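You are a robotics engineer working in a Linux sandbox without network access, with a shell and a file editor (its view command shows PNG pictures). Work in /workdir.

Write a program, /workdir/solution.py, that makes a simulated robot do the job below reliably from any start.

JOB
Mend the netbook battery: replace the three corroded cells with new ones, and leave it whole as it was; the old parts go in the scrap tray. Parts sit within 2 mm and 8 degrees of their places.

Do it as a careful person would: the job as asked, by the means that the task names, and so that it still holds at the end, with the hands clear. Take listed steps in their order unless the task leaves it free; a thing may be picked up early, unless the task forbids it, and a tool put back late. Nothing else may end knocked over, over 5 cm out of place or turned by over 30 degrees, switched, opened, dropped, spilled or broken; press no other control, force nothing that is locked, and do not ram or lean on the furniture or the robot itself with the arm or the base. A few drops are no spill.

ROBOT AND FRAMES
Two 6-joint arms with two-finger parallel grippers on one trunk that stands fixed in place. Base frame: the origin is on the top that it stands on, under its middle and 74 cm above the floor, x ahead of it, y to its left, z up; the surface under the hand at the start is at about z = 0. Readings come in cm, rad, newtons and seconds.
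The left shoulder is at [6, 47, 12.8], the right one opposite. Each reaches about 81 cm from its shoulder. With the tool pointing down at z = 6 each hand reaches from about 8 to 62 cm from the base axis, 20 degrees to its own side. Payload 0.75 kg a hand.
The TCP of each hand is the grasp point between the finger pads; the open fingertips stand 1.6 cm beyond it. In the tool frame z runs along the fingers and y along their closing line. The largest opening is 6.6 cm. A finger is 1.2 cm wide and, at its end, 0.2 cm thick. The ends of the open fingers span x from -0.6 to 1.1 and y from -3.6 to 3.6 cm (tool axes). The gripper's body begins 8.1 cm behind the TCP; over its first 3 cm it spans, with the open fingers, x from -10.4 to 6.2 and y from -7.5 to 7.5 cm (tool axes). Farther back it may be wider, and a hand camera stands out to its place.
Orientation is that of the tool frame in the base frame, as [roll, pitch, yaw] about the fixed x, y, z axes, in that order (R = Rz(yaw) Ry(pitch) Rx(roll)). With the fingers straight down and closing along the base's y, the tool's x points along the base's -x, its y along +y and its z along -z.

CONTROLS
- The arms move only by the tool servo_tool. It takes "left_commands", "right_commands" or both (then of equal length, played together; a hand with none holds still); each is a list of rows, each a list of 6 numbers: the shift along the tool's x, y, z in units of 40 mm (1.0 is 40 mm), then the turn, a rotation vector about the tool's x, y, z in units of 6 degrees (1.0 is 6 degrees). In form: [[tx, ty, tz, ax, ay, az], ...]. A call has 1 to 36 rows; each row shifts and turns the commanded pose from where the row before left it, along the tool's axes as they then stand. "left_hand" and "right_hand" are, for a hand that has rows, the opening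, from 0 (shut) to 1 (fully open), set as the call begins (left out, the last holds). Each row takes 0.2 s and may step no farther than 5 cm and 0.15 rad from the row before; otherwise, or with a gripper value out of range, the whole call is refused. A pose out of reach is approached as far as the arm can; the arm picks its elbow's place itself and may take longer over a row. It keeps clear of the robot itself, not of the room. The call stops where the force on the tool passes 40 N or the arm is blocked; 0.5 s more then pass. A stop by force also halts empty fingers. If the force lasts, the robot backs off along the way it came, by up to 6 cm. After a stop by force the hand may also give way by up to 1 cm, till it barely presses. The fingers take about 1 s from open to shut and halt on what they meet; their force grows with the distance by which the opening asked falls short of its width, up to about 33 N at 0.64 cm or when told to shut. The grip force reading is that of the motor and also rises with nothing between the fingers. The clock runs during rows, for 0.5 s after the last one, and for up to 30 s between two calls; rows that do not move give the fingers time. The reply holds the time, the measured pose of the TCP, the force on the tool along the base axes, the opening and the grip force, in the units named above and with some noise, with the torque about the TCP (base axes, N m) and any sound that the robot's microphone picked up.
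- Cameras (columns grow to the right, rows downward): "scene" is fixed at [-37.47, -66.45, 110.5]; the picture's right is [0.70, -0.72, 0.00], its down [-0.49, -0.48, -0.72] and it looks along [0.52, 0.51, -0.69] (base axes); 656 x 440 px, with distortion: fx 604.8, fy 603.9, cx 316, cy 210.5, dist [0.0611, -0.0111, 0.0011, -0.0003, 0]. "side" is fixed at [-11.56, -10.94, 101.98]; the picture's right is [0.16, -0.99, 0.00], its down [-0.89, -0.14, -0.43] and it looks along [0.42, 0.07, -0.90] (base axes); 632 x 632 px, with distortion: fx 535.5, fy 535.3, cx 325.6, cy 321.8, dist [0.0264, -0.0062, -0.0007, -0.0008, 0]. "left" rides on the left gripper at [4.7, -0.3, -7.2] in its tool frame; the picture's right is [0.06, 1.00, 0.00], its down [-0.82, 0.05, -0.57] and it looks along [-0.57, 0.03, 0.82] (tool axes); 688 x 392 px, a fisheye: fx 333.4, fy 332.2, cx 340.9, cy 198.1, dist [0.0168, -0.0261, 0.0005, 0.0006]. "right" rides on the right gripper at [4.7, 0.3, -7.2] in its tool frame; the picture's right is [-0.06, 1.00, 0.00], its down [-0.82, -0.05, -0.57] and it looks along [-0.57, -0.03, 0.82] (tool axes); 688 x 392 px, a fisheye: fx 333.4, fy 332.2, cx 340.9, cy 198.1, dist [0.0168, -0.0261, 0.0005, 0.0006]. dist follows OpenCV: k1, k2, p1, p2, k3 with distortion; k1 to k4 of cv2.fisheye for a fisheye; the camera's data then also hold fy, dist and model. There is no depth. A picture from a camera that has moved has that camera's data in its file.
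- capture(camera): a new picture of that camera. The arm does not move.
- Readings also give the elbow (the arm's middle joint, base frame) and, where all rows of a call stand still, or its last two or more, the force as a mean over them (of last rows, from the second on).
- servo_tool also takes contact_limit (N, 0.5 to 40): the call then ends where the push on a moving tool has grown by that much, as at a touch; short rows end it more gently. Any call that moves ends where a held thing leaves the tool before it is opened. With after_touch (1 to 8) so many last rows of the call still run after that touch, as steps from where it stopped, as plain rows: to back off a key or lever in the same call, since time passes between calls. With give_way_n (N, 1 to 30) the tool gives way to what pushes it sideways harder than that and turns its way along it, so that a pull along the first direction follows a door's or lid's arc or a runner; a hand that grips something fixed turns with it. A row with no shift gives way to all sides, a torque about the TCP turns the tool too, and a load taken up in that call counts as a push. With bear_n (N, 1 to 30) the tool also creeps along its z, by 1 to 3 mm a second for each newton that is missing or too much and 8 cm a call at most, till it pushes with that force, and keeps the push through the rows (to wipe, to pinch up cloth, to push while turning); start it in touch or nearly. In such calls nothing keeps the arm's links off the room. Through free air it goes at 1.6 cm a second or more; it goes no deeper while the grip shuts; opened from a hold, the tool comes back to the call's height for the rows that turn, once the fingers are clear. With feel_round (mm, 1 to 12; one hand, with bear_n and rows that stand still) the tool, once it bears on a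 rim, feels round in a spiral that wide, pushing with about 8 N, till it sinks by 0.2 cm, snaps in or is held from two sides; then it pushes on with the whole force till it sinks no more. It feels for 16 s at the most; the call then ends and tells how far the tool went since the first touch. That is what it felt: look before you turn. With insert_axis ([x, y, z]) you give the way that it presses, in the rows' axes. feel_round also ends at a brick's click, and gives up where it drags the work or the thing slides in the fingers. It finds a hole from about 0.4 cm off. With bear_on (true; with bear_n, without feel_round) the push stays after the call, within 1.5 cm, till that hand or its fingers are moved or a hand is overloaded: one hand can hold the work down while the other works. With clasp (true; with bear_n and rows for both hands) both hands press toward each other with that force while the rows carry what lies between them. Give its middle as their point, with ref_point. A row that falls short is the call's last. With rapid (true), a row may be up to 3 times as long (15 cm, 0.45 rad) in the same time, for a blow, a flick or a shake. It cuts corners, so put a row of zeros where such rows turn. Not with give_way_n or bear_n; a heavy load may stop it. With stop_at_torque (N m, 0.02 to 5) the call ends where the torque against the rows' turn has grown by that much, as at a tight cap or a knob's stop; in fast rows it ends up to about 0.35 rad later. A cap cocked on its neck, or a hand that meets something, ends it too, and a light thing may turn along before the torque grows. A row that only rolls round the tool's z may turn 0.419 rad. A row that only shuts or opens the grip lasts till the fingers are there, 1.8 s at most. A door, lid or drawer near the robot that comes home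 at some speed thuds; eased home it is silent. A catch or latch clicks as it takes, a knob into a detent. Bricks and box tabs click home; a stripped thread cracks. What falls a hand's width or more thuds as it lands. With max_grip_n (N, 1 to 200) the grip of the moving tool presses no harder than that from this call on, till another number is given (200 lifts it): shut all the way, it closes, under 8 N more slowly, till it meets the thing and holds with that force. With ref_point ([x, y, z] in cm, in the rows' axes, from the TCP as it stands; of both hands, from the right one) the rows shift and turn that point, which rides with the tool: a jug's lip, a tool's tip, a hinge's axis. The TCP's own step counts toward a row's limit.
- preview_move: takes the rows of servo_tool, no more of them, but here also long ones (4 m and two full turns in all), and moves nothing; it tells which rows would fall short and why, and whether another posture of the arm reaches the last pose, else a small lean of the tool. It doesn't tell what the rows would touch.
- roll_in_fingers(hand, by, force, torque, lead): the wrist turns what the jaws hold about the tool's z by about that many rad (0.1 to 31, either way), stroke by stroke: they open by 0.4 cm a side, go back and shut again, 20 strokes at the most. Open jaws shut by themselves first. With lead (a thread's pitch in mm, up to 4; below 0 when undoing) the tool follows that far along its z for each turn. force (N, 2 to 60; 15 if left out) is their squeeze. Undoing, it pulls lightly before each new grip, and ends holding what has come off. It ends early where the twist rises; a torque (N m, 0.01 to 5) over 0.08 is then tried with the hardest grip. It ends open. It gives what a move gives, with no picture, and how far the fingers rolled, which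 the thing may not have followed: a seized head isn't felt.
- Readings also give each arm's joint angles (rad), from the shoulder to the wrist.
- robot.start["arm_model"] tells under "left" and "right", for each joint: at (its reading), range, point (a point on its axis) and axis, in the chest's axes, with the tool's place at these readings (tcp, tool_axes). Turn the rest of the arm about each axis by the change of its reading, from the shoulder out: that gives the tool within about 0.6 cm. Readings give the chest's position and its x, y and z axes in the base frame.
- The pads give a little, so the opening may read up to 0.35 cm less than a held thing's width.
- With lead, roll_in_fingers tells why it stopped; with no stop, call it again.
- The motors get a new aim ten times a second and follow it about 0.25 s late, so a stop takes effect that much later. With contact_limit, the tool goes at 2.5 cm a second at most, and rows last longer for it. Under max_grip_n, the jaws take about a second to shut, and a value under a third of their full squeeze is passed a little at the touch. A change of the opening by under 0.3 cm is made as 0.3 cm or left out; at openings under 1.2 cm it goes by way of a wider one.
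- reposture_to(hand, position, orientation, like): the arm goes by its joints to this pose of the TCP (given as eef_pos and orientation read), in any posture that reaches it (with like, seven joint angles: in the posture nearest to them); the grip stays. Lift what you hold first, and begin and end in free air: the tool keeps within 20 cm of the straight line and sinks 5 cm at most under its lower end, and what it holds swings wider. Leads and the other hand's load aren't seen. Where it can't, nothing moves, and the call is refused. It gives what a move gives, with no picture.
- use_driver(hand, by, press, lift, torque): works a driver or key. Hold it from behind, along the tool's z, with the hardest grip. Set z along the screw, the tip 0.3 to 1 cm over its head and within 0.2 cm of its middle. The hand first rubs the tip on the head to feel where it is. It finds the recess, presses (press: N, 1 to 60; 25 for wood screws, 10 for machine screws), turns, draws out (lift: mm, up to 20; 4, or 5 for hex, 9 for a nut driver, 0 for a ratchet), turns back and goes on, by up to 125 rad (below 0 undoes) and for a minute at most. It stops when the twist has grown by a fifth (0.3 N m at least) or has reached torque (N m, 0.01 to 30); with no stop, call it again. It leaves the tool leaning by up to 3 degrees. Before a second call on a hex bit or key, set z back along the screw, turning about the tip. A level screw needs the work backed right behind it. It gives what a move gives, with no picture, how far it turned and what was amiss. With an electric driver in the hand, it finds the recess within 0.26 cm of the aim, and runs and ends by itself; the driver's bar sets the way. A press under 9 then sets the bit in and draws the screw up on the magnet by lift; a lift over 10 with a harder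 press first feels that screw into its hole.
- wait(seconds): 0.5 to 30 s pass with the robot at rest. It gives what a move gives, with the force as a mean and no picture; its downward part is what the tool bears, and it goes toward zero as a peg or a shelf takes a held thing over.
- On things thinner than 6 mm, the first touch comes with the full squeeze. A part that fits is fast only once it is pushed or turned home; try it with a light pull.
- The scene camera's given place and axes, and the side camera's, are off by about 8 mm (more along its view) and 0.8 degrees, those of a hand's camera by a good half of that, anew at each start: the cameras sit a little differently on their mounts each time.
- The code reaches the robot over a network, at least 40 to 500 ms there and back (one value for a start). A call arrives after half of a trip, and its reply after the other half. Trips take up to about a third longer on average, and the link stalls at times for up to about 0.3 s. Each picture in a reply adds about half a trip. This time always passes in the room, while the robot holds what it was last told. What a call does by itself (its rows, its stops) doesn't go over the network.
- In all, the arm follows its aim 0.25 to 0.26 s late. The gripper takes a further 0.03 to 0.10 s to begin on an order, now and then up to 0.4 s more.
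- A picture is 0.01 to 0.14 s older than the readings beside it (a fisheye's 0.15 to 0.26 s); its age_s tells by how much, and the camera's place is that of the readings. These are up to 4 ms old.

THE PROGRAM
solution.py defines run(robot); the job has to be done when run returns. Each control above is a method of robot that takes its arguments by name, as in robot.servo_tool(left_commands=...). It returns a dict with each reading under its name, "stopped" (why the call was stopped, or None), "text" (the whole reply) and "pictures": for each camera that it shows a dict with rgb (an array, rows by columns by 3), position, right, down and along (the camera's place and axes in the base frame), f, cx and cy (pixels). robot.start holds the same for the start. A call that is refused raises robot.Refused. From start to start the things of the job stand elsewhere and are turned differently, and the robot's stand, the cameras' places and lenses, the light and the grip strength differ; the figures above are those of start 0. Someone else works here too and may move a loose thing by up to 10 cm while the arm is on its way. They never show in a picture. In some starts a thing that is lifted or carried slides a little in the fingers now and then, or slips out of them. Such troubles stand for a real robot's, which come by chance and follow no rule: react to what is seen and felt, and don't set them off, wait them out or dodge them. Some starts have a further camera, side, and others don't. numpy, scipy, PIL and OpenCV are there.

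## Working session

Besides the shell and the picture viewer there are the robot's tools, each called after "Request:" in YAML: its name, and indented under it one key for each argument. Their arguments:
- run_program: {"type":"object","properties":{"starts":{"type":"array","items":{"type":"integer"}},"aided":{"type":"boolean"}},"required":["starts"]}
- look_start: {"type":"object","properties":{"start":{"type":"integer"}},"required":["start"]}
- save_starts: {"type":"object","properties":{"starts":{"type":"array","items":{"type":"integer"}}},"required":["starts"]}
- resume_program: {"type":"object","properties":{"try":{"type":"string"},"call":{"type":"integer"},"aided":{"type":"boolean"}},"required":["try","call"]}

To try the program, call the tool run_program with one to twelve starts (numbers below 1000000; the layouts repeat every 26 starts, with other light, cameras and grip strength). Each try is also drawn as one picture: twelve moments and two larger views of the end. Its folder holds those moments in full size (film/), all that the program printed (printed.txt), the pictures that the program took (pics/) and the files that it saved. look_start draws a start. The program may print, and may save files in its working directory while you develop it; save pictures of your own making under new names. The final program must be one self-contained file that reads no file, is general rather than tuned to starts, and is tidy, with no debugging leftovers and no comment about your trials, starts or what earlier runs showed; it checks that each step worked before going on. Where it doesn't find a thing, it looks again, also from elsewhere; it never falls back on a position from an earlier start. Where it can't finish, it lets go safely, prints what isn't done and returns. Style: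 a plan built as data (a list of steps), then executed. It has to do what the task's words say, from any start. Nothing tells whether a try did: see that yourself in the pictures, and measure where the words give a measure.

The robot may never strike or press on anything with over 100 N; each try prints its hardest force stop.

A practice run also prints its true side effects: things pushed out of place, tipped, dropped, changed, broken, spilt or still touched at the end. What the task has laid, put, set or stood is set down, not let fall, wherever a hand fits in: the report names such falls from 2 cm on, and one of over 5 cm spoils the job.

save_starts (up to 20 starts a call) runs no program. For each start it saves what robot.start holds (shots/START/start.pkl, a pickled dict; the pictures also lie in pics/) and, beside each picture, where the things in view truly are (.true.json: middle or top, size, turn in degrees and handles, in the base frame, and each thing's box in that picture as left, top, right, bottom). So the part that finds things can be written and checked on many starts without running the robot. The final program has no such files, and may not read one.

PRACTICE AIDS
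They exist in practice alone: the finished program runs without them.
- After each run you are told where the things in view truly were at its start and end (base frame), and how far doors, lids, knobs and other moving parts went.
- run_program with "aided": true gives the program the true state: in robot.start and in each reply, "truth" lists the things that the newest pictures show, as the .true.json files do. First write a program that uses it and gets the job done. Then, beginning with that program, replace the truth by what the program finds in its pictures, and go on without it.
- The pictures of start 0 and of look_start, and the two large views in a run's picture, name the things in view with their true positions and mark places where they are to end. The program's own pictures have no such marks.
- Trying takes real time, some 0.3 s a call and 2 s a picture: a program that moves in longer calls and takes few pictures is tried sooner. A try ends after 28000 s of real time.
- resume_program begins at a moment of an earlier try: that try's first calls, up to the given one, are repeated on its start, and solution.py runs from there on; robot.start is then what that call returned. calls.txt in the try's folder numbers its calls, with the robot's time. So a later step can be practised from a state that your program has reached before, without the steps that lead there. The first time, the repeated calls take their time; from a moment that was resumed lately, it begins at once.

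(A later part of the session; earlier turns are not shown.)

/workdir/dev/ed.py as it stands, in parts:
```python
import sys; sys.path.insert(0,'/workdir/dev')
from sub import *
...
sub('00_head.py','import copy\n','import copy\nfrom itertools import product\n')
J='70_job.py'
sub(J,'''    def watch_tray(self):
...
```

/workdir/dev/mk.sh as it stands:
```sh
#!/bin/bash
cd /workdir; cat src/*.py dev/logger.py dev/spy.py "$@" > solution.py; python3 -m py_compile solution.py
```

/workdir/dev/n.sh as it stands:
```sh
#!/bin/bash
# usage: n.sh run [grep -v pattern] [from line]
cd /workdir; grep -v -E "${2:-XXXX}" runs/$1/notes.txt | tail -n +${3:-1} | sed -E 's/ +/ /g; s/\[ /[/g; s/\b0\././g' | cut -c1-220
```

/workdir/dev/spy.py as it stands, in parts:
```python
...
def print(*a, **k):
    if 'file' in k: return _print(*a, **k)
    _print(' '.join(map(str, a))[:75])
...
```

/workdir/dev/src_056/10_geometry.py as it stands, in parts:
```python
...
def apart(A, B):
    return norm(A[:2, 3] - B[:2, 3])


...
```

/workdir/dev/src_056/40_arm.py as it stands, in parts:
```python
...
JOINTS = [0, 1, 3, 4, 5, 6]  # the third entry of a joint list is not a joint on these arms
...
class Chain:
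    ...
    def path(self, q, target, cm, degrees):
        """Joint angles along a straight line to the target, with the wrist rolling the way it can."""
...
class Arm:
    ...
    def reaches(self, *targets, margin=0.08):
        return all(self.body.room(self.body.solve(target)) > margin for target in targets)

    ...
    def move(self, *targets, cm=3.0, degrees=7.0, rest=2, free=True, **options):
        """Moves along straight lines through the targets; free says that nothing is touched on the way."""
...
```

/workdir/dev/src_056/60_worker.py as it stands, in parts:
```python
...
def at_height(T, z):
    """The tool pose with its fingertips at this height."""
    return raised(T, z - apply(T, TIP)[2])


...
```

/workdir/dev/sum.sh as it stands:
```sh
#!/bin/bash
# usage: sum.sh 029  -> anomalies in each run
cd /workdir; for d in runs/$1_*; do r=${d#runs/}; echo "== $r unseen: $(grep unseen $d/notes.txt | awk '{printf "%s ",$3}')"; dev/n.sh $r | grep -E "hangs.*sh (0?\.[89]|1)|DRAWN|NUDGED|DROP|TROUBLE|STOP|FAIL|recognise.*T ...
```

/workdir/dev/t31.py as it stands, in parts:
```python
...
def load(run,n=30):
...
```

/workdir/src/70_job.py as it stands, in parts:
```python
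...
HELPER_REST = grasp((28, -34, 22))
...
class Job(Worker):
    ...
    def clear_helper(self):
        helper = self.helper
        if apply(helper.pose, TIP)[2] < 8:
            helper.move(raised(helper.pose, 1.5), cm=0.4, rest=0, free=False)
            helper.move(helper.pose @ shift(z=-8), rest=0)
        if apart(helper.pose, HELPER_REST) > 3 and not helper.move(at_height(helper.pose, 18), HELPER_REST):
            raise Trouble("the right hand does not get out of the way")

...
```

Request:
run_program:
  starts: [241,242,243,244,245,246,247,248,249,250,251,252]

```text
start 241: the program ran to its end; ended at 582 s after 348 calls; force stops 0; side effects: none; picture: runs/057_start241/film.png
truly, at the start (base frame, cm): green cell middle [12.5, 25.7, 0.9], turned 161.0 degrees; green cell middle [20.4, 14.0, 0.9], turned -10.0 degrees; green cell middle [38.7, 4.5, 0.9], turned -95.0 degrees; battery lid middle [30.6, 18.0, 2.2], turned -90.0 degrees; scrap tray top [24.7, -6.5, 0.4], turned -108.0 degrees; cell rest middle [32.6, 41.5, 0.7], turned -90.0 degrees; battery case middle [30.6, 18.0, 1.4], turned -90.0 degrees; battery leaflet middle [56.2, 24.0, 13.3], turned -91.0 degrees
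truly, at the end (base frame, cm): green cell middle [30.9, 24.6, 1.2], turned -90.0 degrees; green cell middle [30.9, 17.6, 1.2], turned -90.0 degrees; green cell middle [31.0, 10.7, 1.2], turned -90.0 degrees; battery lid middle [31.0, 17.7, 2.2], turned -90.0 degrees; corroded cell middle [24.8, -6.7, 1.3], turned -107.0 degrees; corroded cell middle [27.4, -7.5, 1.3], turned -109.0 degrees; corroded cell middle [21.9, -5.8, 1.3], turned -107.0 degrees; scrap tray top [24.7, -6.5, 0.4], turned -108.0 degrees; cell rest middle [32.6, 41.5, 0.7], turned -90.0 degrees; battery case middle [31.0, 17.7, 1.4], turned -90.0 degrees; battery leaflet middle [56.2, 24.0, 13.3], turned -91.0 degrees; scrap tray middle [24.7, -6.5, 1.2], turned -108.0 degrees
The battery is mended.

start 242: the program ran to its end; ended at 557 s after 332 calls; force stops 0; side effects: none; picture: runs/057_start242/film.png
truly, at the start (base frame, cm): green cell middle [40.1, 11.7, 0.9], turned -14.0 degrees; green cell middle [41.1, 49.7, 0.9], turned -47.0 degrees; green cell middle [38.5, 35.3, 0.9], turned -62.0 degrees; battery lid middle [30.6, 23.0, 2.2], turned -90.0 degrees; scrap tray top [38.8, -5.0, 0.4], turned -74.0 degrees; scrap tray middle [38.8, -5.0, 1.2], turned -74.0 degrees; battery case middle [30.6, 23.0, 1.4], turned -90.0 degrees; cell rest middle [30.2, 49.3, 0.7], turned -87.0 degrees; battery leaflet middle [61.2, 26.7, 13.3], turned -92.0 degrees
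truly, at the end (base frame, cm): green cell middle [30.6, 16.0, 1.1], turned -89.0 degrees; green cell middle [30.5, 29.8, 1.2], turned -89.0 degrees; green cell middle [30.6, 22.9, 1.2], turned -89.0 degrees; battery lid middle [30.6, 22.9, 2.2], turned -89.0 degrees; corroded cell middle [39.0, -5.2, 1.3], turned -75.0 degrees; corroded cell middle [42.2, -4.2, 1.3], turned -75.0 degrees; corroded cell middle [36.1, -5.9, 1.3], turned -74.0 degrees; scrap tray top [38.8, -5.0, 0.4], turned -74.0 degrees; battery case middle [30.6, 22.9, 1.4], turned -89.0 degrees; cell rest middle [30.2, 49.3, 0.7], turned -87.0 degrees; battery leaflet middle [61.2, 26.7, 13.3], turned -92.0 degrees; scrap tray middle [38.8, -5.0, 1.2], turned -74.0 degrees
The battery is mended.

start 243: the program ran to its end; ended at 586 s after 359 calls; force stops 1, the hardest at 40 N; side effects: none; picture: runs/057_start243/film.png
truly, at the start (base frame, cm): green cell middle [37.9, 21.8, 0.9], turned 91.0 degrees; green cell middle [34.0, 53.6, 0.9], turned -45.0 degrees; green cell middle [21.2, 45.8, 0.9], turned -92.0 degrees; battery lid middle [30.6, 18.0, 2.2], turned -90.0 degrees; scrap tray top [31.3, -7.5, 0.4], turned -73.0 degrees; battery case middle [30.6, 18.0, 1.4], turned -90.0 degrees; cell rest middle [32.6, 41.5, 0.7], turned -90.0 degrees; battery leaflet middle [58.2, 9.2, 13.3], turned -95.0 degrees
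truly, at the end (base frame, cm): green cell middle [31.1, 10.6, 1.2], turned -90.0 degrees; green cell middle [31.3, 24.3, 1.2], turned -91.0 degrees; green cell middle [31.3, 17.4, 1.2], turned -91.0 degrees; battery lid middle [31.2, 17.4, 2.2], turned -91.0 degrees; corroded cell middle [34.8, -6.9, 1.3], turned -84.0 degrees; corroded cell middle [30.8, -9.1, 1.3], turned -15.0 degrees; corroded cell middle [30.4, -4.9, 1.3], turned 16.0 degrees; scrap tray top [31.3, -7.5, 0.4], turned -73.0 degrees; cell rest middle [32.6, 41.5, 0.7], turned -90.0 degrees; battery case middle [31.2, 17.4, 1.4], turned -91.0 degrees; scrap tray middle [31.3, -7.5, 1.2], turned -73.0 degrees; battery leaflet middle [58.2, 9.2, 13.3], turned -95.0 degrees
The battery is mended.

start 244: the program ran to its end; ended at 532 s after 371 calls; force stops 0; side effects: none; picture: runs/057_start244/film.png
truly, at the start (base frame, cm): green cell middle [49.5, 22.7, 0.9], turned -99.0 degrees; green cell middle [46.9, 33.1, 0.9], turned 164.0 degrees; green cell middle [42.6, 49.9, 0.9], turned -22.0 degrees; battery lid middle [35.6, 18.0, 2.2], turned -90.0 degrees; scrap tray top [41.3, -8.9, 0.4], turned -96.0 degrees; cell rest middle [37.6, 41.5, 0.7], turned -90.0 degrees; battery case middle [35.6, 18.0, 1.4], turned -90.0 degrees; battery leaflet middle [65.0, 15.8, 13.3], turned -96.0 degrees; scrap tray middle [41.3, -8.9, 1.2], turned -96.0 degrees
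truly, at the end (base frame, cm): green cell middle [35.7, 9.5, 1.2], turned -91.0 degrees; green cell middle [35.8, 16.4, 1.2], turned -90.0 degrees; green cell middle [35.9, 23.4, 1.1], turned -91.0 degrees; battery lid middle [35.8, 16.4, 2.2], turned -91.0 degrees; corroded cell middle [46.6, -9.6, 1.3], turned -96.0 degrees; corroded cell middle [42.1, -8.8, 1.3], turned -95.0 degrees; corroded cell middle [38.2, -8.7, 1.3], turned -96.0 degrees; scrap tray top [41.3, -9.0, 0.4], turned -96.0 degrees; cell rest middle [37.6, 41.5, 0.7], turned -90.0 degrees; battery case middle [35.8, 16.4, 1.4], turned -91.0 degrees; scrap tray middle [41.3, -9.0, 1.2], turned -96.0 degrees; battery leaflet middle [65.0, 15.8, 13.3], turned -96.0 degrees
The battery is mended.

start 245: the program ran to its end; ended at 588 s after 356 calls; force stops 0; side effects: none; picture: runs/057_start245/film.png
truly, at the start (base frame, cm): green cell middle [46.9, 15.6, 0.9], turned -61.0 degrees; green cell middle [22.9, 22.3, 0.9], turned 57.0 degrees; green cell middle [58.6, 43.3, 0.9], turned -10.0 degrees; battery lid middle [35.6, 18.0, 2.2], turned -90.0 degrees; scrap tray top [31.8, -7.3, 0.4], turned -114.0 degrees; cell rest middle [37.6, 41.5, 0.7], turned -90.0 degrees; battery case middle [35.6, 18.0, 1.4], turned -90.0 degrees; battery leaflet middle [64.3, 12.0, 13.3], turned -98.0 degrees; scrap tray middle [31.8, -7.3, 1.2], turned -114.0 degrees
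truly, at the end (base frame, cm): green cell middle [35.8, 11.2, 1.2], turned -88.0 degrees; green cell middle [35.7, 18.1, 1.2], turned -88.0 degrees; green cell middle [35.5, 25.1, 1.2], turned -88.0 degrees; battery lid middle [35.7, 18.2, 2.2], turned -88.0 degrees; corroded cell middle [32.3, -7.7, 1.3], turned -113.0 degrees; corroded cell middle [34.5, -8.3, 1.3], turned -118.0 degrees; corroded cell middle [28.9, -6.3, 1.3], turned -114.0 degrees; scrap tray top [31.7, -7.3, 0.4], turned -113.0 degrees; cell rest middle [37.6, 41.5, 0.7], turned -90.0 degrees; battery case middle [35.7, 18.2, 1.4], turned -88.0 degrees; scrap tray middle [31.7, -7.3, 1.2], turned -113.0 degrees
The battery is mended.

start 246: the program ran to its end; ended at 528 s after 351 calls; force stops 0; side effects: none; picture: runs/057_start246/film.png
truly, at the start (base frame, cm): green cell middle [44.4, 34.6, 0.9], turned -117.0 degrees; green cell middle [43.5, 15.3, 0.9], turned 133.0 degrees; green cell middle [39.5, 49.8, 0.9], turned -175.0 degrees; battery lid middle [30.6, 18.0, 2.2], turned -90.0 degrees; scrap tray top [32.2, -8.3, 0.4], turned -115.0 degrees; cell rest middle [32.6, 41.5, 0.7], turned -90.0 degrees; battery case middle [30.6, 18.0, 1.4], turned -90.0 degrees; scrap tray middle [32.2, -8.3, 1.2], turned -115.0 degrees
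truly, at the end (base frame, cm): green cell middle [31.0, 18.0, 1.2], turned -89.0 degrees; green cell middle [31.1, 11.1, 1.2], turned -89.0 degrees; green cell middle [31.0, 24.9, 1.2], turned -89.0 degrees; battery lid middle [31.0, 18.0, 2.2], turned -89.0 degrees; corroded cell middle [35.5, -10.0, 1.3], turned -114.0 degrees; corroded cell middle [32.6, -8.6, 1.3], turned -115.0 degrees; corroded cell middle [29.0, -6.7, 1.3], turned -115.0 degrees; scrap tray top [32.3, -8.3, 0.4], turned -115.0 degrees; battery case middle [31.0, 18.0, 1.4], turned -89.0 degrees; cell rest middle [32.6, 41.5, 0.7], turned -90.0 degrees; scrap tray middle [32.3, -8.3, 1.2], turned -115.0 degrees; battery leaflet middle [60.0, 11.1, 13.3], turned -95.0 degrees
The battery is mended.

start 247: the program ran to its end; ended at 526 s after 336 calls; force stops 0; side effects: none; picture: runs/057_start247/film.png
truly, at the start (base frame, cm): green cell middle [22.1, 45.5, 0.9], turned 42.0 degrees; green cell middle [21.8, 29.6, 0.9], turned -31.0 degrees; green cell middle [50.0, 34.1, 0.9], turned -162.0 degrees; battery lid middle [30.6, 18.0, 2.2], turned -90.0 degrees; scrap tray top [21.9, -6.6, 0.4], turned -101.0 degrees; cell rest middle [32.6, 41.5, 0.7], turned -90.0 degrees; battery case middle [30.6, 18.0, 1.4], turned -90.0 degrees; battery leaflet middle [56.0, 6.8, 13.3], turned -104.0 degrees
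truly, at the end (base frame, cm): green cell middle [30.8, 24.3, 1.2], turned -90.0 degrees; green cell middle [30.9, 10.5, 1.2], turned -90.0 degrees; green cell middle [30.9, 17.4, 1.2], turned -90.0 degrees; battery lid middle [30.9, 17.4, 2.2], turned -90.0 degrees; corroded cell middle [22.4, -6.6, 1.3], turned -101.0 degrees; corroded cell middle [25.4, -7.5, 1.3], turned -101.0 degrees; corroded cell middle [18.4, -6.1, 1.3], turned -101.0 degrees; scrap tray top [21.9, -6.6, 0.4], turned -101.0 degrees; cell rest middle [32.6, 41.5, 0.7], turned -90.0 degrees; battery case middle [30.9, 17.4, 1.4], turned -90.0 degrees; scrap tray middle [21.9, -6.6, 1.2], turned -101.0 degrees; battery leaflet middle [56.0, 6.8, 13.3], turned -104.0 degrees
The battery is mended.

start 248: the program ran to its end; ended at 546 s after 391 calls; force stops 0; side effects: none; picture: runs/057_start248/film.png
truly, at the start (base frame, cm): green cell middle [23.7, 37.1, 0.9], turned -159.0 degrees; green cell middle [46.3, 10.9, 0.9], turned 86.0 degrees; green cell middle [42.5, 25.0, 0.9], turned 42.0 degrees; battery lid middle [35.6, 18.0, 2.2], turned -90.0 degrees; scrap tray top [42.4, -9.4, 0.4], turned -76.0 degrees; cell rest middle [37.6, 41.5, 0.7], turned -90.0 degrees; battery case middle [35.6, 18.0, 1.4], turned -90.0 degrees; battery leaflet middle [66.3, 20.8, 13.3], turned -90.0 degrees; scrap tray middle [42.4, -9.4, 1.2], turned -76.0 degrees
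truly, at the end (base frame, cm): green cell middle [34.9, 24.1, 1.2], turned -88.0 degrees; green cell middle [35.3, 10.3, 1.2], turned -88.0 degrees; green cell middle [35.1, 17.2, 1.2], turned -88.0 degrees; battery lid middle [35.1, 17.2, 2.2], turned -89.0 degrees; corroded cell middle [47.7, -8.9, 1.3], turned -80.0 degrees; corroded cell middle [43.0, -8.3, 1.3], turned -84.0 degrees; corroded cell middle [39.9, -9.8, 1.3], turned -75.0 degrees; scrap tray top [42.7, -9.3, 0.4], turned -74.0 degrees; cell rest middle [37.6, 41.5, 0.7], turned -90.0 degrees; battery case middle [35.1, 17.2, 1.4], turned -89.0 degrees; scrap tray middle [42.7, -9.3, 1.2], turned -74.0 degrees; battery leaflet middle [66.3, 20.8, 13.3], turned -90.0 degrees
The battery is mended.

start 249: the program ran to its end; ended at 0 s after 0 calls; force stops 0; side effects: none; picture: runs/057_start249/film.png
truly, at the start (base frame, cm): green cell middle [18.5, 8.5, 0.9], turned -12.0 degrees; green cell middle [26.7, 33.0, 0.9], turned -10.0 degrees; green cell middle [18.5, 32.3, 0.9], turned -161.0 degrees; battery lid middle [30.6, 18.0, 2.2], turned -90.0 degrees; scrap tray top [19.2, -1.9, 0.4], turned -84.0 degrees; scrap tray middle [19.2, -1.9, 1.2], turned -84.0 degrees; cell rest middle [31.6, 41.3, 0.7], turned -112.0 degrees; battery case middle [30.6, 18.0, 1.4], turned -90.0 degrees; battery leaflet middle [56.2, 27.8, 13.3], turned -95.0 degrees
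truly, at the end (base frame, cm): green cell middle [18.5, 8.5, 0.9], turned -12.0 degrees; green cell middle [26.7, 33.0, 0.9], turned -10.0 degrees; green cell middle [18.5, 32.3, 0.9], turned -161.0 degrees; battery lid middle [30.6, 18.0, 2.2], turned -90.0 degrees; scrap tray top [19.2, -1.9, 0.4], turned -84.0 degrees; scrap tray middle [19.2, -1.9, 1.2], turned -84.0 degrees; cell rest middle [31.6, 41.3, 0.7], turned -112.0 degrees; battery case middle [30.6, 18.0, 1.4], turned -90.0 degrees; battery leaflet middle [56.2, 27.8, 13.3], turned -95.0 degrees
look over the table: a pose is out of reach
look over the table: a pose is out of reach
look over the table: a pose is out of reach
look over the table: a pose is out of reach
look over the table: a pose is out of reach
look over the table: a pose is out of reach
let go: a pose is out of reach
let go: a pose is out of reach
let go: a pose is out of reach
let go: a pose is out of reach
let go: a pose is out of reach
let go: a pose is out of reach
Not done: look over the table; take the lid off; lift the board out; put co

start 250: the program ran to its end; ended at 546 s after 360 calls; force stops 0; side effects: none; picture: runs/057_start250/film.png
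truly, at the start (base frame, cm): green cell middle [33.4, 24.2, 0.9], turned 54.0 degrees; green cell middle [4.5, 27.1, 0.9], turned -2.0 degrees; green cell middle [40.5, 44.1, 0.9], turned -45.0 degrees; battery lid middle [25.6, 18.0, 2.2], turned -90.0 degrees; scrap tray top [28.0, -10.9, 0.4], turned -116.0 degrees; cell rest middle [27.6, 41.5, 0.7], turned -90.0 degrees; battery case middle [25.6, 18.0, 1.4], turned -90.0 degrees; battery leaflet middle [56.5, 18.0, 13.3], turned -90.0 degrees; scrap tray middle [28.0, -10.9, 1.2], turned -116.0 degrees
truly, at the end (base frame, cm): green cell middle [26.0, 10.2, 1.2], turned -89.0 degrees; green cell middle [25.9, 17.2, 1.2], turned -89.0 degrees; green cell middle [25.7, 24.1, 1.2], turned -89.0 degrees; battery lid middle [25.9, 17.1, 2.2], turned -89.0 degrees; corroded cell middle [28.5, -10.8, 1.3], turned -117.0 degrees; corroded cell middle [31.9, -12.7, 1.3], turned -116.0 degrees; corroded cell middle [25.8, -9.5, 1.3], turned -116.0 degrees; scrap tray top [28.5, -10.6, 0.4], turned -116.0 degrees; cell rest middle [27.6, 41.5, 0.7], turned -90.0 degrees; battery case middle [25.9, 17.1, 1.4], turned -89.0 degrees; scrap tray middle [28.5, -10.6, 1.2], turned -116.0 degrees; battery leaflet middle [56.5, 18.0, 13.3], turned -90.0 degrees
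The battery is mended.

start 251: the program ran to its end; ended at 574 s after 337 calls; force stops 0; side effects: none; picture: runs/057_start251/film.png
truly, at the start (base frame, cm): green cell middle [46.4, 22.9, 0.9], turned -168.0 degrees; green cell middle [19.9, 31.9, 0.9], turned 137.0 degrees; green cell middle [44.7, 35.2, 0.9], turned -39.0 degrees; battery lid middle [35.6, 28.0, 2.2], turned -90.0 degrees; scrap tray top [34.7, 0.5, 0.4], turned -76.0 degrees; cell rest middle [37.6, 51.5, 0.7], turned -90.0 degrees; battery case middle [35.6, 28.0, 1.4], turned -90.0 degrees
truly, at the end (base frame, cm): green cell middle [35.0, 20.8, 1.2], turned -90.0 degrees; green cell middle [35.0, 34.6, 1.2], turned -89.0 degrees; green cell middle [35.1, 27.7, 1.2], turned -90.0 degrees; battery lid middle [35.0, 27.7, 2.2], turned -90.0 degrees; corroded cell middle [34.7, 0.6, 1.3], turned -75.0 degrees; corroded cell middle [37.3, 1.0, 1.3], turned -78.0 degrees; corroded cell middle [31.7, -0.3, 1.3], turned -77.0 degrees; scrap tray top [34.7, 0.4, 0.4], turned -76.0 degrees; battery case middle [35.0, 27.7, 1.4], turned -90.0 degrees; cell rest middle [37.6, 51.5, 0.7], turned -90.0 degrees; scrap tray middle [34.7, 0.4, 1.2], turned -76.0 degrees; battery leaflet middle [63.9, 15.2, 13.3], turned -88.0 degrees
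The battery is mended.

start 252: the program ran to its end; ended at 491 s after 334 calls; force stops 0; side effects: none; picture: runs/057_start252/film.png
truly, at the start (base frame, cm): green cell middle [6.7, 31.2, 0.9], turned 105.0 degrees; green cell middle [38.4, 44.6, 0.9], turned -111.0 degrees; green cell middle [13.0, 22.8, 0.9], turned 131.0 degrees; battery lid middle [25.6, 23.0, 2.2], turned -90.0 degrees; scrap tray top [29.6, -0.5, 0.4], turned -106.0 degrees; cell rest middle [27.6, 46.5, 0.7], turned -90.0 degrees; battery leaflet middle [55.4, 30.6, 13.3], turned -95.0 degrees; battery case middle [25.6, 23.0, 1.4], turned -90.0 degrees
truly, at the end (base frame, cm): green cell middle [25.6, 22.4, 1.2], turned -90.0 degrees; green cell middle [25.7, 29.4, 1.2], turned -90.0 degrees; green cell middle [25.7, 15.6, 1.2], turned -90.0 degrees; battery lid middle [25.7, 22.4, 2.2], turned -90.0 degrees; corroded cell middle [30.1, -0.7, 1.3], turned -106.0 degrees; corroded cell middle [33.0, -1.6, 1.3], turned -106.0 degrees; corroded cell middle [25.5, 1.0, 1.3], turned 73.0 degrees; scrap tray top [29.6, -0.5, 0.4], turned -106.0 degrees; battery case middle [25.7, 22.4, 1.4], turned -90.0 degrees; cell rest middle [27.6, 46.5, 0.7], turned -90.0 degrees; battery leaflet middle [55.4, 30.6, 13.3], turned -95.0 degrees; scrap tray middle [29.6, -0.5, 1.2], turned -106.0 degrees
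The battery is mended.
```

```bash
cd /workdir; dev/sum.sh 057; ls runs/057_start249; head -c 1500 runs/057_start249/notes.txt; ls shots | head -50 | tr '\n' ' '
```

```text
== 057_start241 unseen: -0.02 -0.02 -0.14 -0.10 
== 057_start242 unseen: -0.02 0.02 -0.13 -0.06 
== 057_start243 unseen: -0.10 -0.15 -0.17 -0.11 
[55] STOP left stopped in row 2 (right hand): the force on the tool passed its limit at 40 N (the readings are from after the stop); the commanded pos
[165] lower False (33.99 -7.84 1.90 y-84.5) [.25 .01 .79 3.46]
[210] refit new cell FAIL (21.31 45.28 .88 y-93.2) sh .00 iv 1.00 n 0
[212] recognise new cell True (18.08 35.95 .88 y-101.2)
[271] lower False (30.73 23.82 1.22 y-90.5) [.07 .31 -.03 .72]
== 057_start244 unseen: -0.05 -0.10 0.12 0.12 
[240] lower False (35.91 16.53 1.23 y-88.7) [.44 .51 1.08 19.9 ]
== 057_start245 unseen: -0.02 -0.02 -0.13 -0.17 
== 057_start246 unseen: 0.02 -0.07 -0.17 -0.17 
[136] lower False (35.77 -9.40 1.26 y-114.6) [.04 .35 .63 .36]
[183] refit new cell FAIL (43.81 15.68 .88 y133.5) sh .00 iv .83 n 0
[185] recognise new cell True (41.76 23.06 .88 y97.1)
== 057_start247 unseen: -0.12 -0.21 -0.24 -0.26 
== 057_start248 unseen: -0.11 -0.15 -0.10 -0.10 
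[305] lower False (34.55 16.30 2.16 y-90.4) [.11 .17 .62 .65]
[356] lower False (34.56 16.27 .93 y-90.5) [.04 .12 .47 2.82]
== 057_start249 unseen: 
[0] TROUBLE a pose is out of reach ['survey:1501', 'clear_helper:1483', 'move:676', 'path:578']
[0] TROUBLE a pose is out of reach ['recover:1792', 'free_hands:1786', 'clear_helper:1483', 'move:676', 'path:578']
[0] TROUBLE a pose is out of reach ['recover:1792', 'free_hands:1786', 'clear_helper:1483', 'move:676', 'path:578']
[0] TROUBLE a pose is out of reach ['recover:1792', 'free_hands:1786', 'clear_helper:1483', 'move:676', 'path:578']
[0] TROUBLE a pose is out of reach ['recover:1792', 'free_hands:1786', 'clear_helper:1483', 'move:676', 'path:578']
[0] TROUBLE a pose is out of reach ['recover:1792', 'free_hands:1786', 'clear_helper:1483', 'move:676', 'path:578']
[0] TROUBLE a pose is out of reach ['give_up:1801', 'free_hands:1786', 'clear_helper:1483', 'move:676', 'path:578']
[0] TROUBLE a pose is out of reach ['recover:1792', 'free_hands:1786', 'clear_helper:1483', 'move:676', 'path:578']
[0] TROUBLE a pose is out of reach ['recover:1792', 'free_hands:1786', 'clear_helper:1483', 'move:676', 'path:578']
[0] TROUBLE a pose is out of reach ['recover:1792', 'free_hands:1786', 'clear_helper:1483', 'move:676', 'path:578']
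[0] TROUBLE a pose is out of reach ['recover:1792', 'free_hands:1786', 'clear_helper:1483', 'move:676', 'path:578']
[0] TROUBLE a pose is out of reach ['recover:1792', 'free_hands:1786', 'clear_helper:1483', 'move:676', 'path:578']
== 057_start250 unseen: 0.02 -0.01 -0.12 -0.07 
[296] lower False (26.47 17.18 2.14 y-88.1) [.28 .3 .67 .43]
== 057_start251 unseen: -0.08 -0.13 -0.17 -0.20 
== 057_start252 unseen: -0.02 -0.08 -0.01 -0.01 
film
film.png
log.pkl
notes.txt
pics
printed.txt
solution.py
[0] STEP look over the table t 0
[0] TROUBLE a pose is out of reach ['survey:1501', 'clear_helper:1483', 'move:676', 'path:578']
[0] RECOVER
[0] TROUBLE a pose is out of reach ['recover:1792', 'free_hands:1786', 'clear_helper:1483', 'move:676', 'path:578']
[0] RECOVER
[0] TROUBLE a pose is out of reach ['recover:1792', 'free_hands:1786', 'clear_helper:1483', 'move:676', 'path:578']
[0] RECOVER
[0] TROUBLE a pose is out of reach ['recover:1792', 'free_hands:1786', 'clear_helper:1483', 'move:676', 'path:578']
[0] RECOVER
[0] TROUBLE a pose is out of reach ['recover:1792', 'free_hands:1786', 'clear_helper:1483', 'move:676', 'path:578']
[0] RECOVER
[0] TROUBLE a pose is out of reach ['recover:1792', 'free_hands:1786', 'clear_helper:1483', 'move:676', 'path:578']
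[0] STEP let go t 0
[0] TROUBLE a pose is out of reach ['give_up:1801', 'free_hands:1786', 'clear_helper:1483', 'move:676', 'path:578']
[0] RECOVER
[0] TROUBLE a pose is out of reach ['recover:1792', 'free_hands:1786', 'clear_helper:1483', 'move:676', 'path:578']
[0] RECOVER
[0] TROUBLE a pose is out of reach ['recover:1792', 'free_hands:1786', 'clear_helper:1483', 'move:676', 'path:578']
[0] RECOVER
[0] TROUBLE a pose is out of reach ['recover:1792', 'free_hands:1786', 'clear_helper:1483', 'move:676', 'path:578']
[0] RECOVER
[0] TROUBLE a pose is out of reach ['recover:1792', 'free_hands:1786', 'clear_helper:1483', 'move:676', 'path:578']
[0] RECOVER
[0] TROUBLE a pose is out of reach ['recover:1792', 'free_hands:1786', 0 1 10 11 12 13 14 15 16 17 18 19 2 20 21 22 23 24 25 3 4 5 6 7 8 9 
```

Request:
save_starts:
  starts: [249]

```text
shots/249: start.pkl, pics/000_scene.true.json, pics/000_right.true.json, pics/000_left.true.json, pics/000_side.true.json
```

```bash
cd /workdir; cat > dev/t50.py <<'E'
import sys, pickle, glob
import numpy as np
sys.path.insert(0,'/workdir')
src=''.join(open(f).read() for f in sorted(glob.glob('/workdir/src/*.py')))
exec(src)
np.set_printoptions(precision=2,suppress=True,linewidth=160)
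for s in sorted(map(int,[d.split('/')[-1] for d in glob.glob('/workdir/shots/*')])):
    st=pickle.load(open(f'/workdir/shots/{s}/start.pkl','rb'))
    out=[]
    for side in ('left','right'):
        out.append(f"{np.array(st[side+'_eef_pos'])} {np.array(st[side+'_orientation'])} q{np.array(st[side+'_joint angles'])[JOINTS]}")
    if len(sys.argv)>1 and str(s) not in sys.argv[1:]: continue
    print(s,*out)
E
python3 dev/t50.py
```

```text
0 [34.91 37.65 26.92] [ 3.14 -0.01 -3.14] q[ 0.31 -0.17  1.62  0.    1.7   0.31] [ 39.57 -46.99  20.36] [-3.14 -0.01 -3.14] q[ 0.   -0.07  1.73 -0.    1.49 -0.  ]
1 [30.84 32.63 24.98] [ 3.14 -0.01  3.14] q[ 0.52 -0.23  1.75  0.    1.64  0.52] [ 39.53 -47.08  20.3 ] [-3.14 -0.01 -3.14] q[-0.   -0.07  1.73 -0.    1.49 -0.  ]
2 [32.04 46.25 32.75] [ 3.14 -0.01  3.14] q[ 0.03 -0.27  1.52 -0.    1.9   0.03] [ 39.58 -47.09  20.37] [-3.14 -0.01 -3.14] q[-0.   -0.07  1.73 -0.    1.49 -0.  ]
3 [33.51 38.84 23.13] [ 3.14 -0.01  3.14] q[ 0.29 -0.23  1.81 -0.    1.58  0.29] [ 39.51 -47.01  20.32] [-3.14 -0.01  3.14] q[ 0.   -0.07  1.73 -0.    1.49  0.  ]
4 [34.99 39.8  30.91] [ 3.14 -0.01  3.14] q[ 0.24 -0.16  1.48  0.    1.84  0.24] [ 39.52 -47.11  20.32] [-3.14 -0.02 -3.14] q[-0.   -0.07  1.73 -0.    1.49 -0.  ]
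5 [34.21 46.68 24.53] [ 3.14 -0.01  3.14] q[ 0.01 -0.25  1.78 -0.    1.62  0.01] [ 39.58 -47.01  20.36] [-3.14 -0.01  3.14] q[ 0.   -0.07  1.73 -0.    1.49  0.  ]
6 [28.24 30.89 32.05] [ 3.13 -0.01  3.14] q[ 0.63 -0.23  1.51  0.    1.88  0.62] [ 39.52 -47.09  20.33] [-3.14 -0.01 -3.14] q[-0.   -0.07  1.73 -0.    1.49 -0.  ]
7 [32.03 45.71 29.69] [ 3.14 -0.01 -3.14] q[ 0.05 -0.29  1.65 -0.    1.8   0.05] [28.9   0.42 20.67] [-3.13 -0.01 -3.14] q[1.12 0.74 0.5  0.   1.92 1.12]
8 [28.76 30.3  33.68] [ 3.13 -0.01  3.14] q[ 0.63 -0.18  1.41  0.    1.93  0.63] [ 39.57 -46.91  20.35] [ 3.14 -0.01 -3.14] q[ 0.   -0.07  1.73  0.    1.49 -0.  ]
9 [37.57 41.37 26.87] [ 3.14 -0.01  3.14] q[ 0.18 -0.11  1.56  0.    1.71  0.18] [ 39.57 -46.93  20.35] [-3.14 -0.01  3.14] q[ 0.   -0.07  1.73  0.    1.49  0.  ]
10 [29.58 34.74 33.5 ] [ 3.13 -0.01 -3.14] q[ 0.48 -0.24  1.47 -0.    1.93  0.48] [ 39.57 -46.94  20.36] [-3.14 -0.01 -3.14] q[ 0.   -0.07  1.73 -0.    1.49  0.  ]
11 [31.33 32.3  23.45] [ 3.13 -0.01  3.14] q[ 0.53 -0.21  1.78  0.    1.59  0.52] [ 39.56 -47.06  20.33] [-3.14 -0.01 -3.14] q[ 0.   -0.07  1.73 -0.    1.49 -0.  ]
12 [30.12 44.29 26.39] [ 3.14 -0.01  3.14] q[ 0.11 -0.37  1.83 -0.    1.7   0.11] [ 39.57 -47.06  20.34] [-3.14 -0.01 -3.14] q[ 0.   -0.07  1.73 -0.    1.49 -0.  ]
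13 [36.75 42.97 29.61] [ 3.14 -0.01 -3.14] q[ 0.13 -0.13  1.49  0.    1.79  0.13] [ 39.54 -47.09  20.33] [-3.14 -0.01 -3.14] q[-0.   -0.07  1.73 -0.    1.49 -0.  ]
14 [29.85 29.27 33.19] [ 3.13 -0.01  3.14] q[ 0.64 -0.14  1.38  0.    1.92  0.64] [28.87 -1.01 20.67] [-3.13 -0.01 -3.14] q[1.11 0.64 0.69 0.   1.83 1.1 ]
15 [32.31 42.28 31.07] [ 3.14 -0.01  3.14] q[ 0.18 -0.26  1.57  0.    1.84  0.18] [28.93  0.61 20.7 ] [-3.13 -0.01 -3.14] q[1.12 0.76 0.47 0.   1.93 1.12]
16 [32.82 47.97 25.18] [ 3.14 -0.01  3.14] q[-0.04 -0.29  1.8  -0.    1.65 -0.04] [ 39.54 -47.09  20.31] [-3.14 -0.01  3.14] q[-0.   -0.07  1.73 -0.    1.49  0.  ]
17 [34.36 46.   26.62] [-3.14 -0.01  3.14] q[ 0.04 -0.24  1.7   0.    1.69  0.04] [ 39.52 -46.96  20.32] [-3.14 -0.01 -3.14] q[ 0.   -0.07  1.73 -0.    1.49  0.  ]
18 [35.53 40.91 24.23] [ 3.14 -0.01  3.14] q[ 0.2  -0.18  1.72 -0.    1.61  0.2 ] [ 39.54 -47.02  20.29] [-3.14 -0.02  3.14] q[ 0.   -0.07  1.73 -0.    1.49  0.  ]
19 [35.7  42.94 31.55] [ 3.14 -0.01 -3.14] q[ 0.13 -0.15  1.45  0.    1.86  0.13] [28.87  1.12 20.65] [-3.13 -0.01 -3.14] q[1.13 0.83 0.33 0.   2.   1.12]
20 [34.82 43.84 23.51] [ 3.14 -0.01  3.14] q[ 0.11 -0.22  1.79 -0.    1.59  0.11] [28.9   0.21 20.65] [-3.13 -0.01 -3.14] q[1.12 0.72 0.53 0.   1.91 1.11]
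21 [28.48 38.28 32.59] [ 3.14 -0.01  3.14] q[ 0.37 -0.33  1.58 -0.    1.91  0.37] [ 39.56 -46.97  20.32] [-3.14 -0.01 -3.14] q[ 0.   -0.07  1.73 -0.    1.49 -0.  ]
22 [32.11 48.27 25.92] [-3.14 -0.01  3.14] q[-0.05 -0.31  1.79 -0.    1.67 -0.05] [ 39.52 -47.04  20.31] [-3.14 -0.02 -3.14] q[ 0.   -0.07  1.73 -0.    1.49 -0.  ]
23 [32.62 43.09 30.97] [ 3.14 -0.01  3.14] q[ 0.15 -0.26  1.57 -0.01  1.84  0.15] [28.84  0.09 20.66] [-3.13 -0.01 -3.14] q[1.12 0.71 0.56 0.   1.89 1.11]
24 [32.79 45.91 28.08] [ 3.14 -0.01  3.14] q[ 0.04 -0.28  1.69 -0.    1.74  0.04] [ 39.51 -46.97  20.34] [-3.14 -0.01 -3.14] q[ 0.   -0.07  1.73  0.    1.49  0.  ]
25 [28.15 43.76 31.48] [ 3.14 -0.01  3.14] q[ 0.15 -0.4   1.67 -0.    1.88  0.14] [ 39.53 -46.93  20.32] [-3.14 -0.01  3.14] q[ 0.   -0.07  1.73 -0.    1.49  0.  ]
249 [35.05 46.01 25.16] [ 3.14 -0.01 -3.14] q[ 0.03 -0.22  1.73  0.    1.64  0.03] [28.93  1.56 19.13] [-3.1  -0.02 -3.14] q[1.13 0.94 0.17 0.   2.08 1.13]
```

```bash
cd /workdir; python3 - <<'E'
import sys
sys.path.insert(0,'/workdir/dev'); from sub import *
sub('70_job.py','''        if apart(helper.pose, HELPER_REST) > 3 and not helper.move(at_height(helper.pose, 18), HELPER_REST):
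''','''        above = at_height(helper.pose, 18)
        route = [above, HELPER_REST] if helper.reaches(above) else [HELPER_REST]
        if apart(helper.pose, HELPER_REST) > 3 and not helper.move(*route):
''')
E
dev/mk.sh; python3 - <<'E'
import pickle
st=pickle.load(open('/workdir/shots/249/start.pkl','rb'))
print(st['arm_model']['right']['range'])
print([26*k+l for k in range(20,27) for l in (7,15,19,20,23,14)])
E
```

```text
[[-3.05433, 3.05433], [-1.81514, 1.22173], [0.0, 0.0], [0.03491, 3.10669], [-3.05433, 3.05433], [-1.8326, 2.19911], [-3.05433, 3.05433]]
[527, 535, 539, 540, 543, 534, 553, 561, 565, 566, 569, 560, 579, 587, 591, 592, 595, 586, 605, 613, 617, 618, 621, 612, 631, 639, 643, 644, 647, 638, 657, 665, 669, 670, 673, 664, 683, 691, 695, 696, 699, 690]
```

Request:
save_starts:
  starts: [527,535,539,540,543,534,553,561,565,566,569,560,579,587,591,592,595,586,605,613]

```text
shots/527: start.pkl, pics/000_scene.true.json, pics/000_right.true.json, pics/000_left.true.json, pics/000_side.true.json
shots/535: start.pkl, pics/000_scene.true.json, pics/000_right.true.json, pics/000_left.true.json, pics/000_side.true.json
shots/539: start.pkl, pics/000_scene.true.json, pics/000_right.true.json, pics/000_left.true.json, pics/000_side.true.json
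shots/540: start.pkl, pics/000_scene.true.json, pics/000_right.true.json, pics/000_left.true.json, pics/000_side.true.json
shots/543: start.pkl, pics/000_scene.true.json, pics/000_right.true.json, pics/000_left.true.json, pics/000_side.true.json
shots/534: start.pkl, pics/000_scene.true.json, pics/000_right.true.json, pics/000_left.true.json, pics/000_side.true.json
shots/553: start.pkl, pics/000_scene.true.json, pics/000_right.true.json, pics/000_left.true.json, pics/000_side.true.json
shots/561: start.pkl, pics/000_scene.true.json, pics/000_right.true.json, pics/000_left.true.json, pics/000_side.true.json
shots/565: start.pkl, pics/000_scene.true.json, pics/000_right.true.json, pics/000_left.true.json, pics/000_side.true.json
shots/566: start.pkl, pics/000_scene.true.json, pics/000_right.true.json, pics/000_left.true.json, pics/000_side.true.json
shots/569: start.pkl, pics/000_scene.true.json, pics/000_right.true.json, pics/000_left.true.json, pics/000_side.true.json
shots/560: start.pkl, pics/000_scene.true.json, pics/000_right.true.json, pics/000_left.true.json, pics/000_side.true.json
shots/579: start.pkl, pics/000_scene.true.json, pics/000_right.true.json, pics/000_left.true.json, pics/000_side.true.json
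shots/587: start.pkl, pics/000_scene.true.json, pics/000_right.true.json, pics/000_left.true.json, pics/000_side.true.json
shots/591: start.pkl, pics/000_scene.true.json, pics/000_right.true.json, pics/000_left.true.json, pics/000_side.true.json
shots/592: start.pkl, pics/000_scene.true.json, pics/000_right.true.json, pics/000_left.true.json, pics/000_side.true.json
shots/595: start.pkl, pics/000_scene.true.json, pics/000_right.true.json, pics/000_left.true.json, pics/000_side.true.json
shots/586: start.pkl, pics/000_scene.true.json, pics/000_right.true.json, pics/000_left.true.json, pics/000_side.true.json
shots/605: start.pkl, pics/000_scene.true.json, pics/000_right.true.json, pics/000_left.true.json, pics/000_side.true.json
shots/613: start.pkl, pics/000_scene.true.json, pics/000_right.true.json, pics/000_left.true.json, pics/000_side.true.json
```

```bash
cd /workdir; python3 dev/t50.py 527 535 539 540 543 534 553 561 565 566 569 560 579 587 591 592 595 586 605 613 | cut -c1-200
```

```text
527 [33.89 43.97 29.47] [ 3.14 -0.01  3.14] q[ 0.11 -0.23  1.6  -0.    1.79  0.11] [ 39.54 -46.9   20.32] [ 3.14 -0.01  3.14] q[ 0.   -0.07  1.73  0.    1.49  0.  ]
534 [31.66 40.54 25.16] [ 3.14 -0.01 -3.14] q[ 0.25 -0.3   1.81  0.    1.65  0.24] [28.88  0.59 20.68] [-3.13 -0.01 -3.14] q[1.12 0.75 0.48 0.   1.93 1.12]
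535 [31.9  43.55 31.25] [-3.14 -0.01  3.14] q[ 0.13 -0.28  1.58  0.    1.85  0.13] [ 39.57 -46.9   20.35] [ 3.14 -0.01  3.14] q[ 0.   -0.07  1.73  0.    1.49  0.  ]
539 [30.96 38.2  26.76] [ 3.14 -0.01  3.14] q[ 0.34 -0.3   1.75  0.    1.7   0.34] [28.86  0.24 20.66] [-3.13 -0.01 -3.14] q[1.12 0.72 0.53 0.   1.9  1.12]
540 [27.13 37.93 29.67] [ 3.14 -0.01  3.14] q[ 0.41 -0.39  1.74 -0.    1.81  0.41] [ 39.56 -46.93  20.34] [ 3.14 -0.01  3.14] q[ 0.   -0.07  1.73  0.    1.49  0.  ]
543 [34.5  38.68 28.51] [ 3.14 -0.01  3.14] q[ 0.29 -0.18  1.58 -0.    1.76  0.28] [28.81 -0.32 20.66] [-3.13 -0.01 -3.14] q[1.11 0.68 0.61 0.   1.87 1.11]
553 [28.08 34.7  32.33] [ 3.13 -0.01  3.14] q[ 0.51 -0.3   1.56 -0.    1.89  0.51] [28.91 -0.29 20.68] [-3.13 -0.01 -3.14] q[1.11 0.68 0.61 0.   1.87 1.11]
560 [31.07 34.98 31.27] [ 3.14 -0.01  3.14] q[ 0.45 -0.23  1.53  0.    1.85  0.45] [ 39.53 -47.04  20.3 ] [-3.14 -0.01  3.14] q[ 0.   -0.07  1.73 -0.    1.49  0.  ]
561 [34.7  46.59 28.99] [-3.14 -0.01  3.14] q[ 0.01 -0.21  1.6   0.    1.77  0.01] [ 39.57 -46.89  20.35] [ 3.14 -0.01  3.14] q[ 0.   -0.07  1.73  0.    1.49  0.  ]
565 [37.64 42.58 24.14] [ 3.14 -0.01  3.14] q[ 0.14 -0.12  1.67  0.    1.61  0.14] [ 39.56 -47.02  20.32] [-3.14 -0.01 -3.14] q[ 0.   -0.07  1.73 -0.    1.49  0.  ]
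566 [33.47 39.94 28.05] [ 3.14 -0.01 -3.14] q[ 0.25 -0.23  1.64 -0.    1.74  0.25] [28.87 -0.7  20.71] [-3.13 -0.01 -3.14] q[1.11 0.65 0.66 0.   1.85 1.11]
569 [37.15 37.48 28.5 ] [ 3.13 -0.01  3.14] q[ 0.3  -0.09  1.48 -0.    1.76  0.29] [ 39.56 -47.01  20.3 ] [-3.14 -0.01 -3.14] q[ 0.   -0.07  1.73 -0.    1.49 -0.  ]
579 [38.3  40.21 25.55] [ 3.14 -0.01  3.14] q[ 0.21 -0.09  1.58 -0.    1.66  0.21] [ 39.54 -46.91  20.32] [ 3.14 -0.01  3.14] q[ 0.   -0.07  1.73  0.    1.49  0.  ]
586 [33.07 33.36 23.77] [ 3.14 -0.01  3.14] q[ 0.47 -0.18  1.74  0.    1.6   0.46] [ 39.53 -47.02  20.33] [-3.14 -0.01  3.14] q[ 0.   -0.07  1.73 -0.    1.49  0.  ]
587 [31.95 46.05 30.41] [-3.14 -0.01  3.14] q[ 0.04 -0.29  1.62  0.    1.82  0.04] [28.92  0.4  20.71] [-3.13 -0.01 -3.14] q[1.12 0.74 0.5  0.   1.92 1.12]
591 [36.73 43.59 24.65] [ 3.14 -0.01 -3.14] q[ 0.11 -0.16  1.69  0.    1.63  0.11] [28.86  1.13 20.69] [-3.13 -0.01 -3.14] q[1.13 0.82 0.35 0.   1.98 1.12]
592 [31.71 42.55 26.44] [ 3.14 -0.01 -3.14] q[ 0.17 -0.31  1.77 -0.    1.69  0.17] [28.87 -0.17 20.65] [-3.13 -0.01 -3.14] q[1.11 0.69 0.59 0.   1.88 1.11]
595 [32.12 39.92 25.37] [ 3.14 -0.01  3.14] q[ 0.27 -0.28  1.78 -0.    1.66  0.26] [28.88  1.05 20.68] [-3.13 -0.01 -3.14] q[1.13 0.8  0.38 0.   1.97 1.12]
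605 [37.08 43.57 26.36] [ 3.14 -0.01 -3.14] q[ 0.11 -0.14  1.61 -0.    1.69  0.11] [ 39.55 -46.9   20.36] [ 3.14 -0.01  3.14] q[ 0.   -0.07  1.73  0.    1.49  0.  ]
613 [31.67 48.27 24.96] [-3.14 -0.01  3.14] q[-0.05 -0.33  1.84  0.    1.64 -0.05] [28.83  1.33 20.63] [-3.13 -0.01 -3.14] q[1.13 0.85 0.28 0.   2.02 1.13]
```

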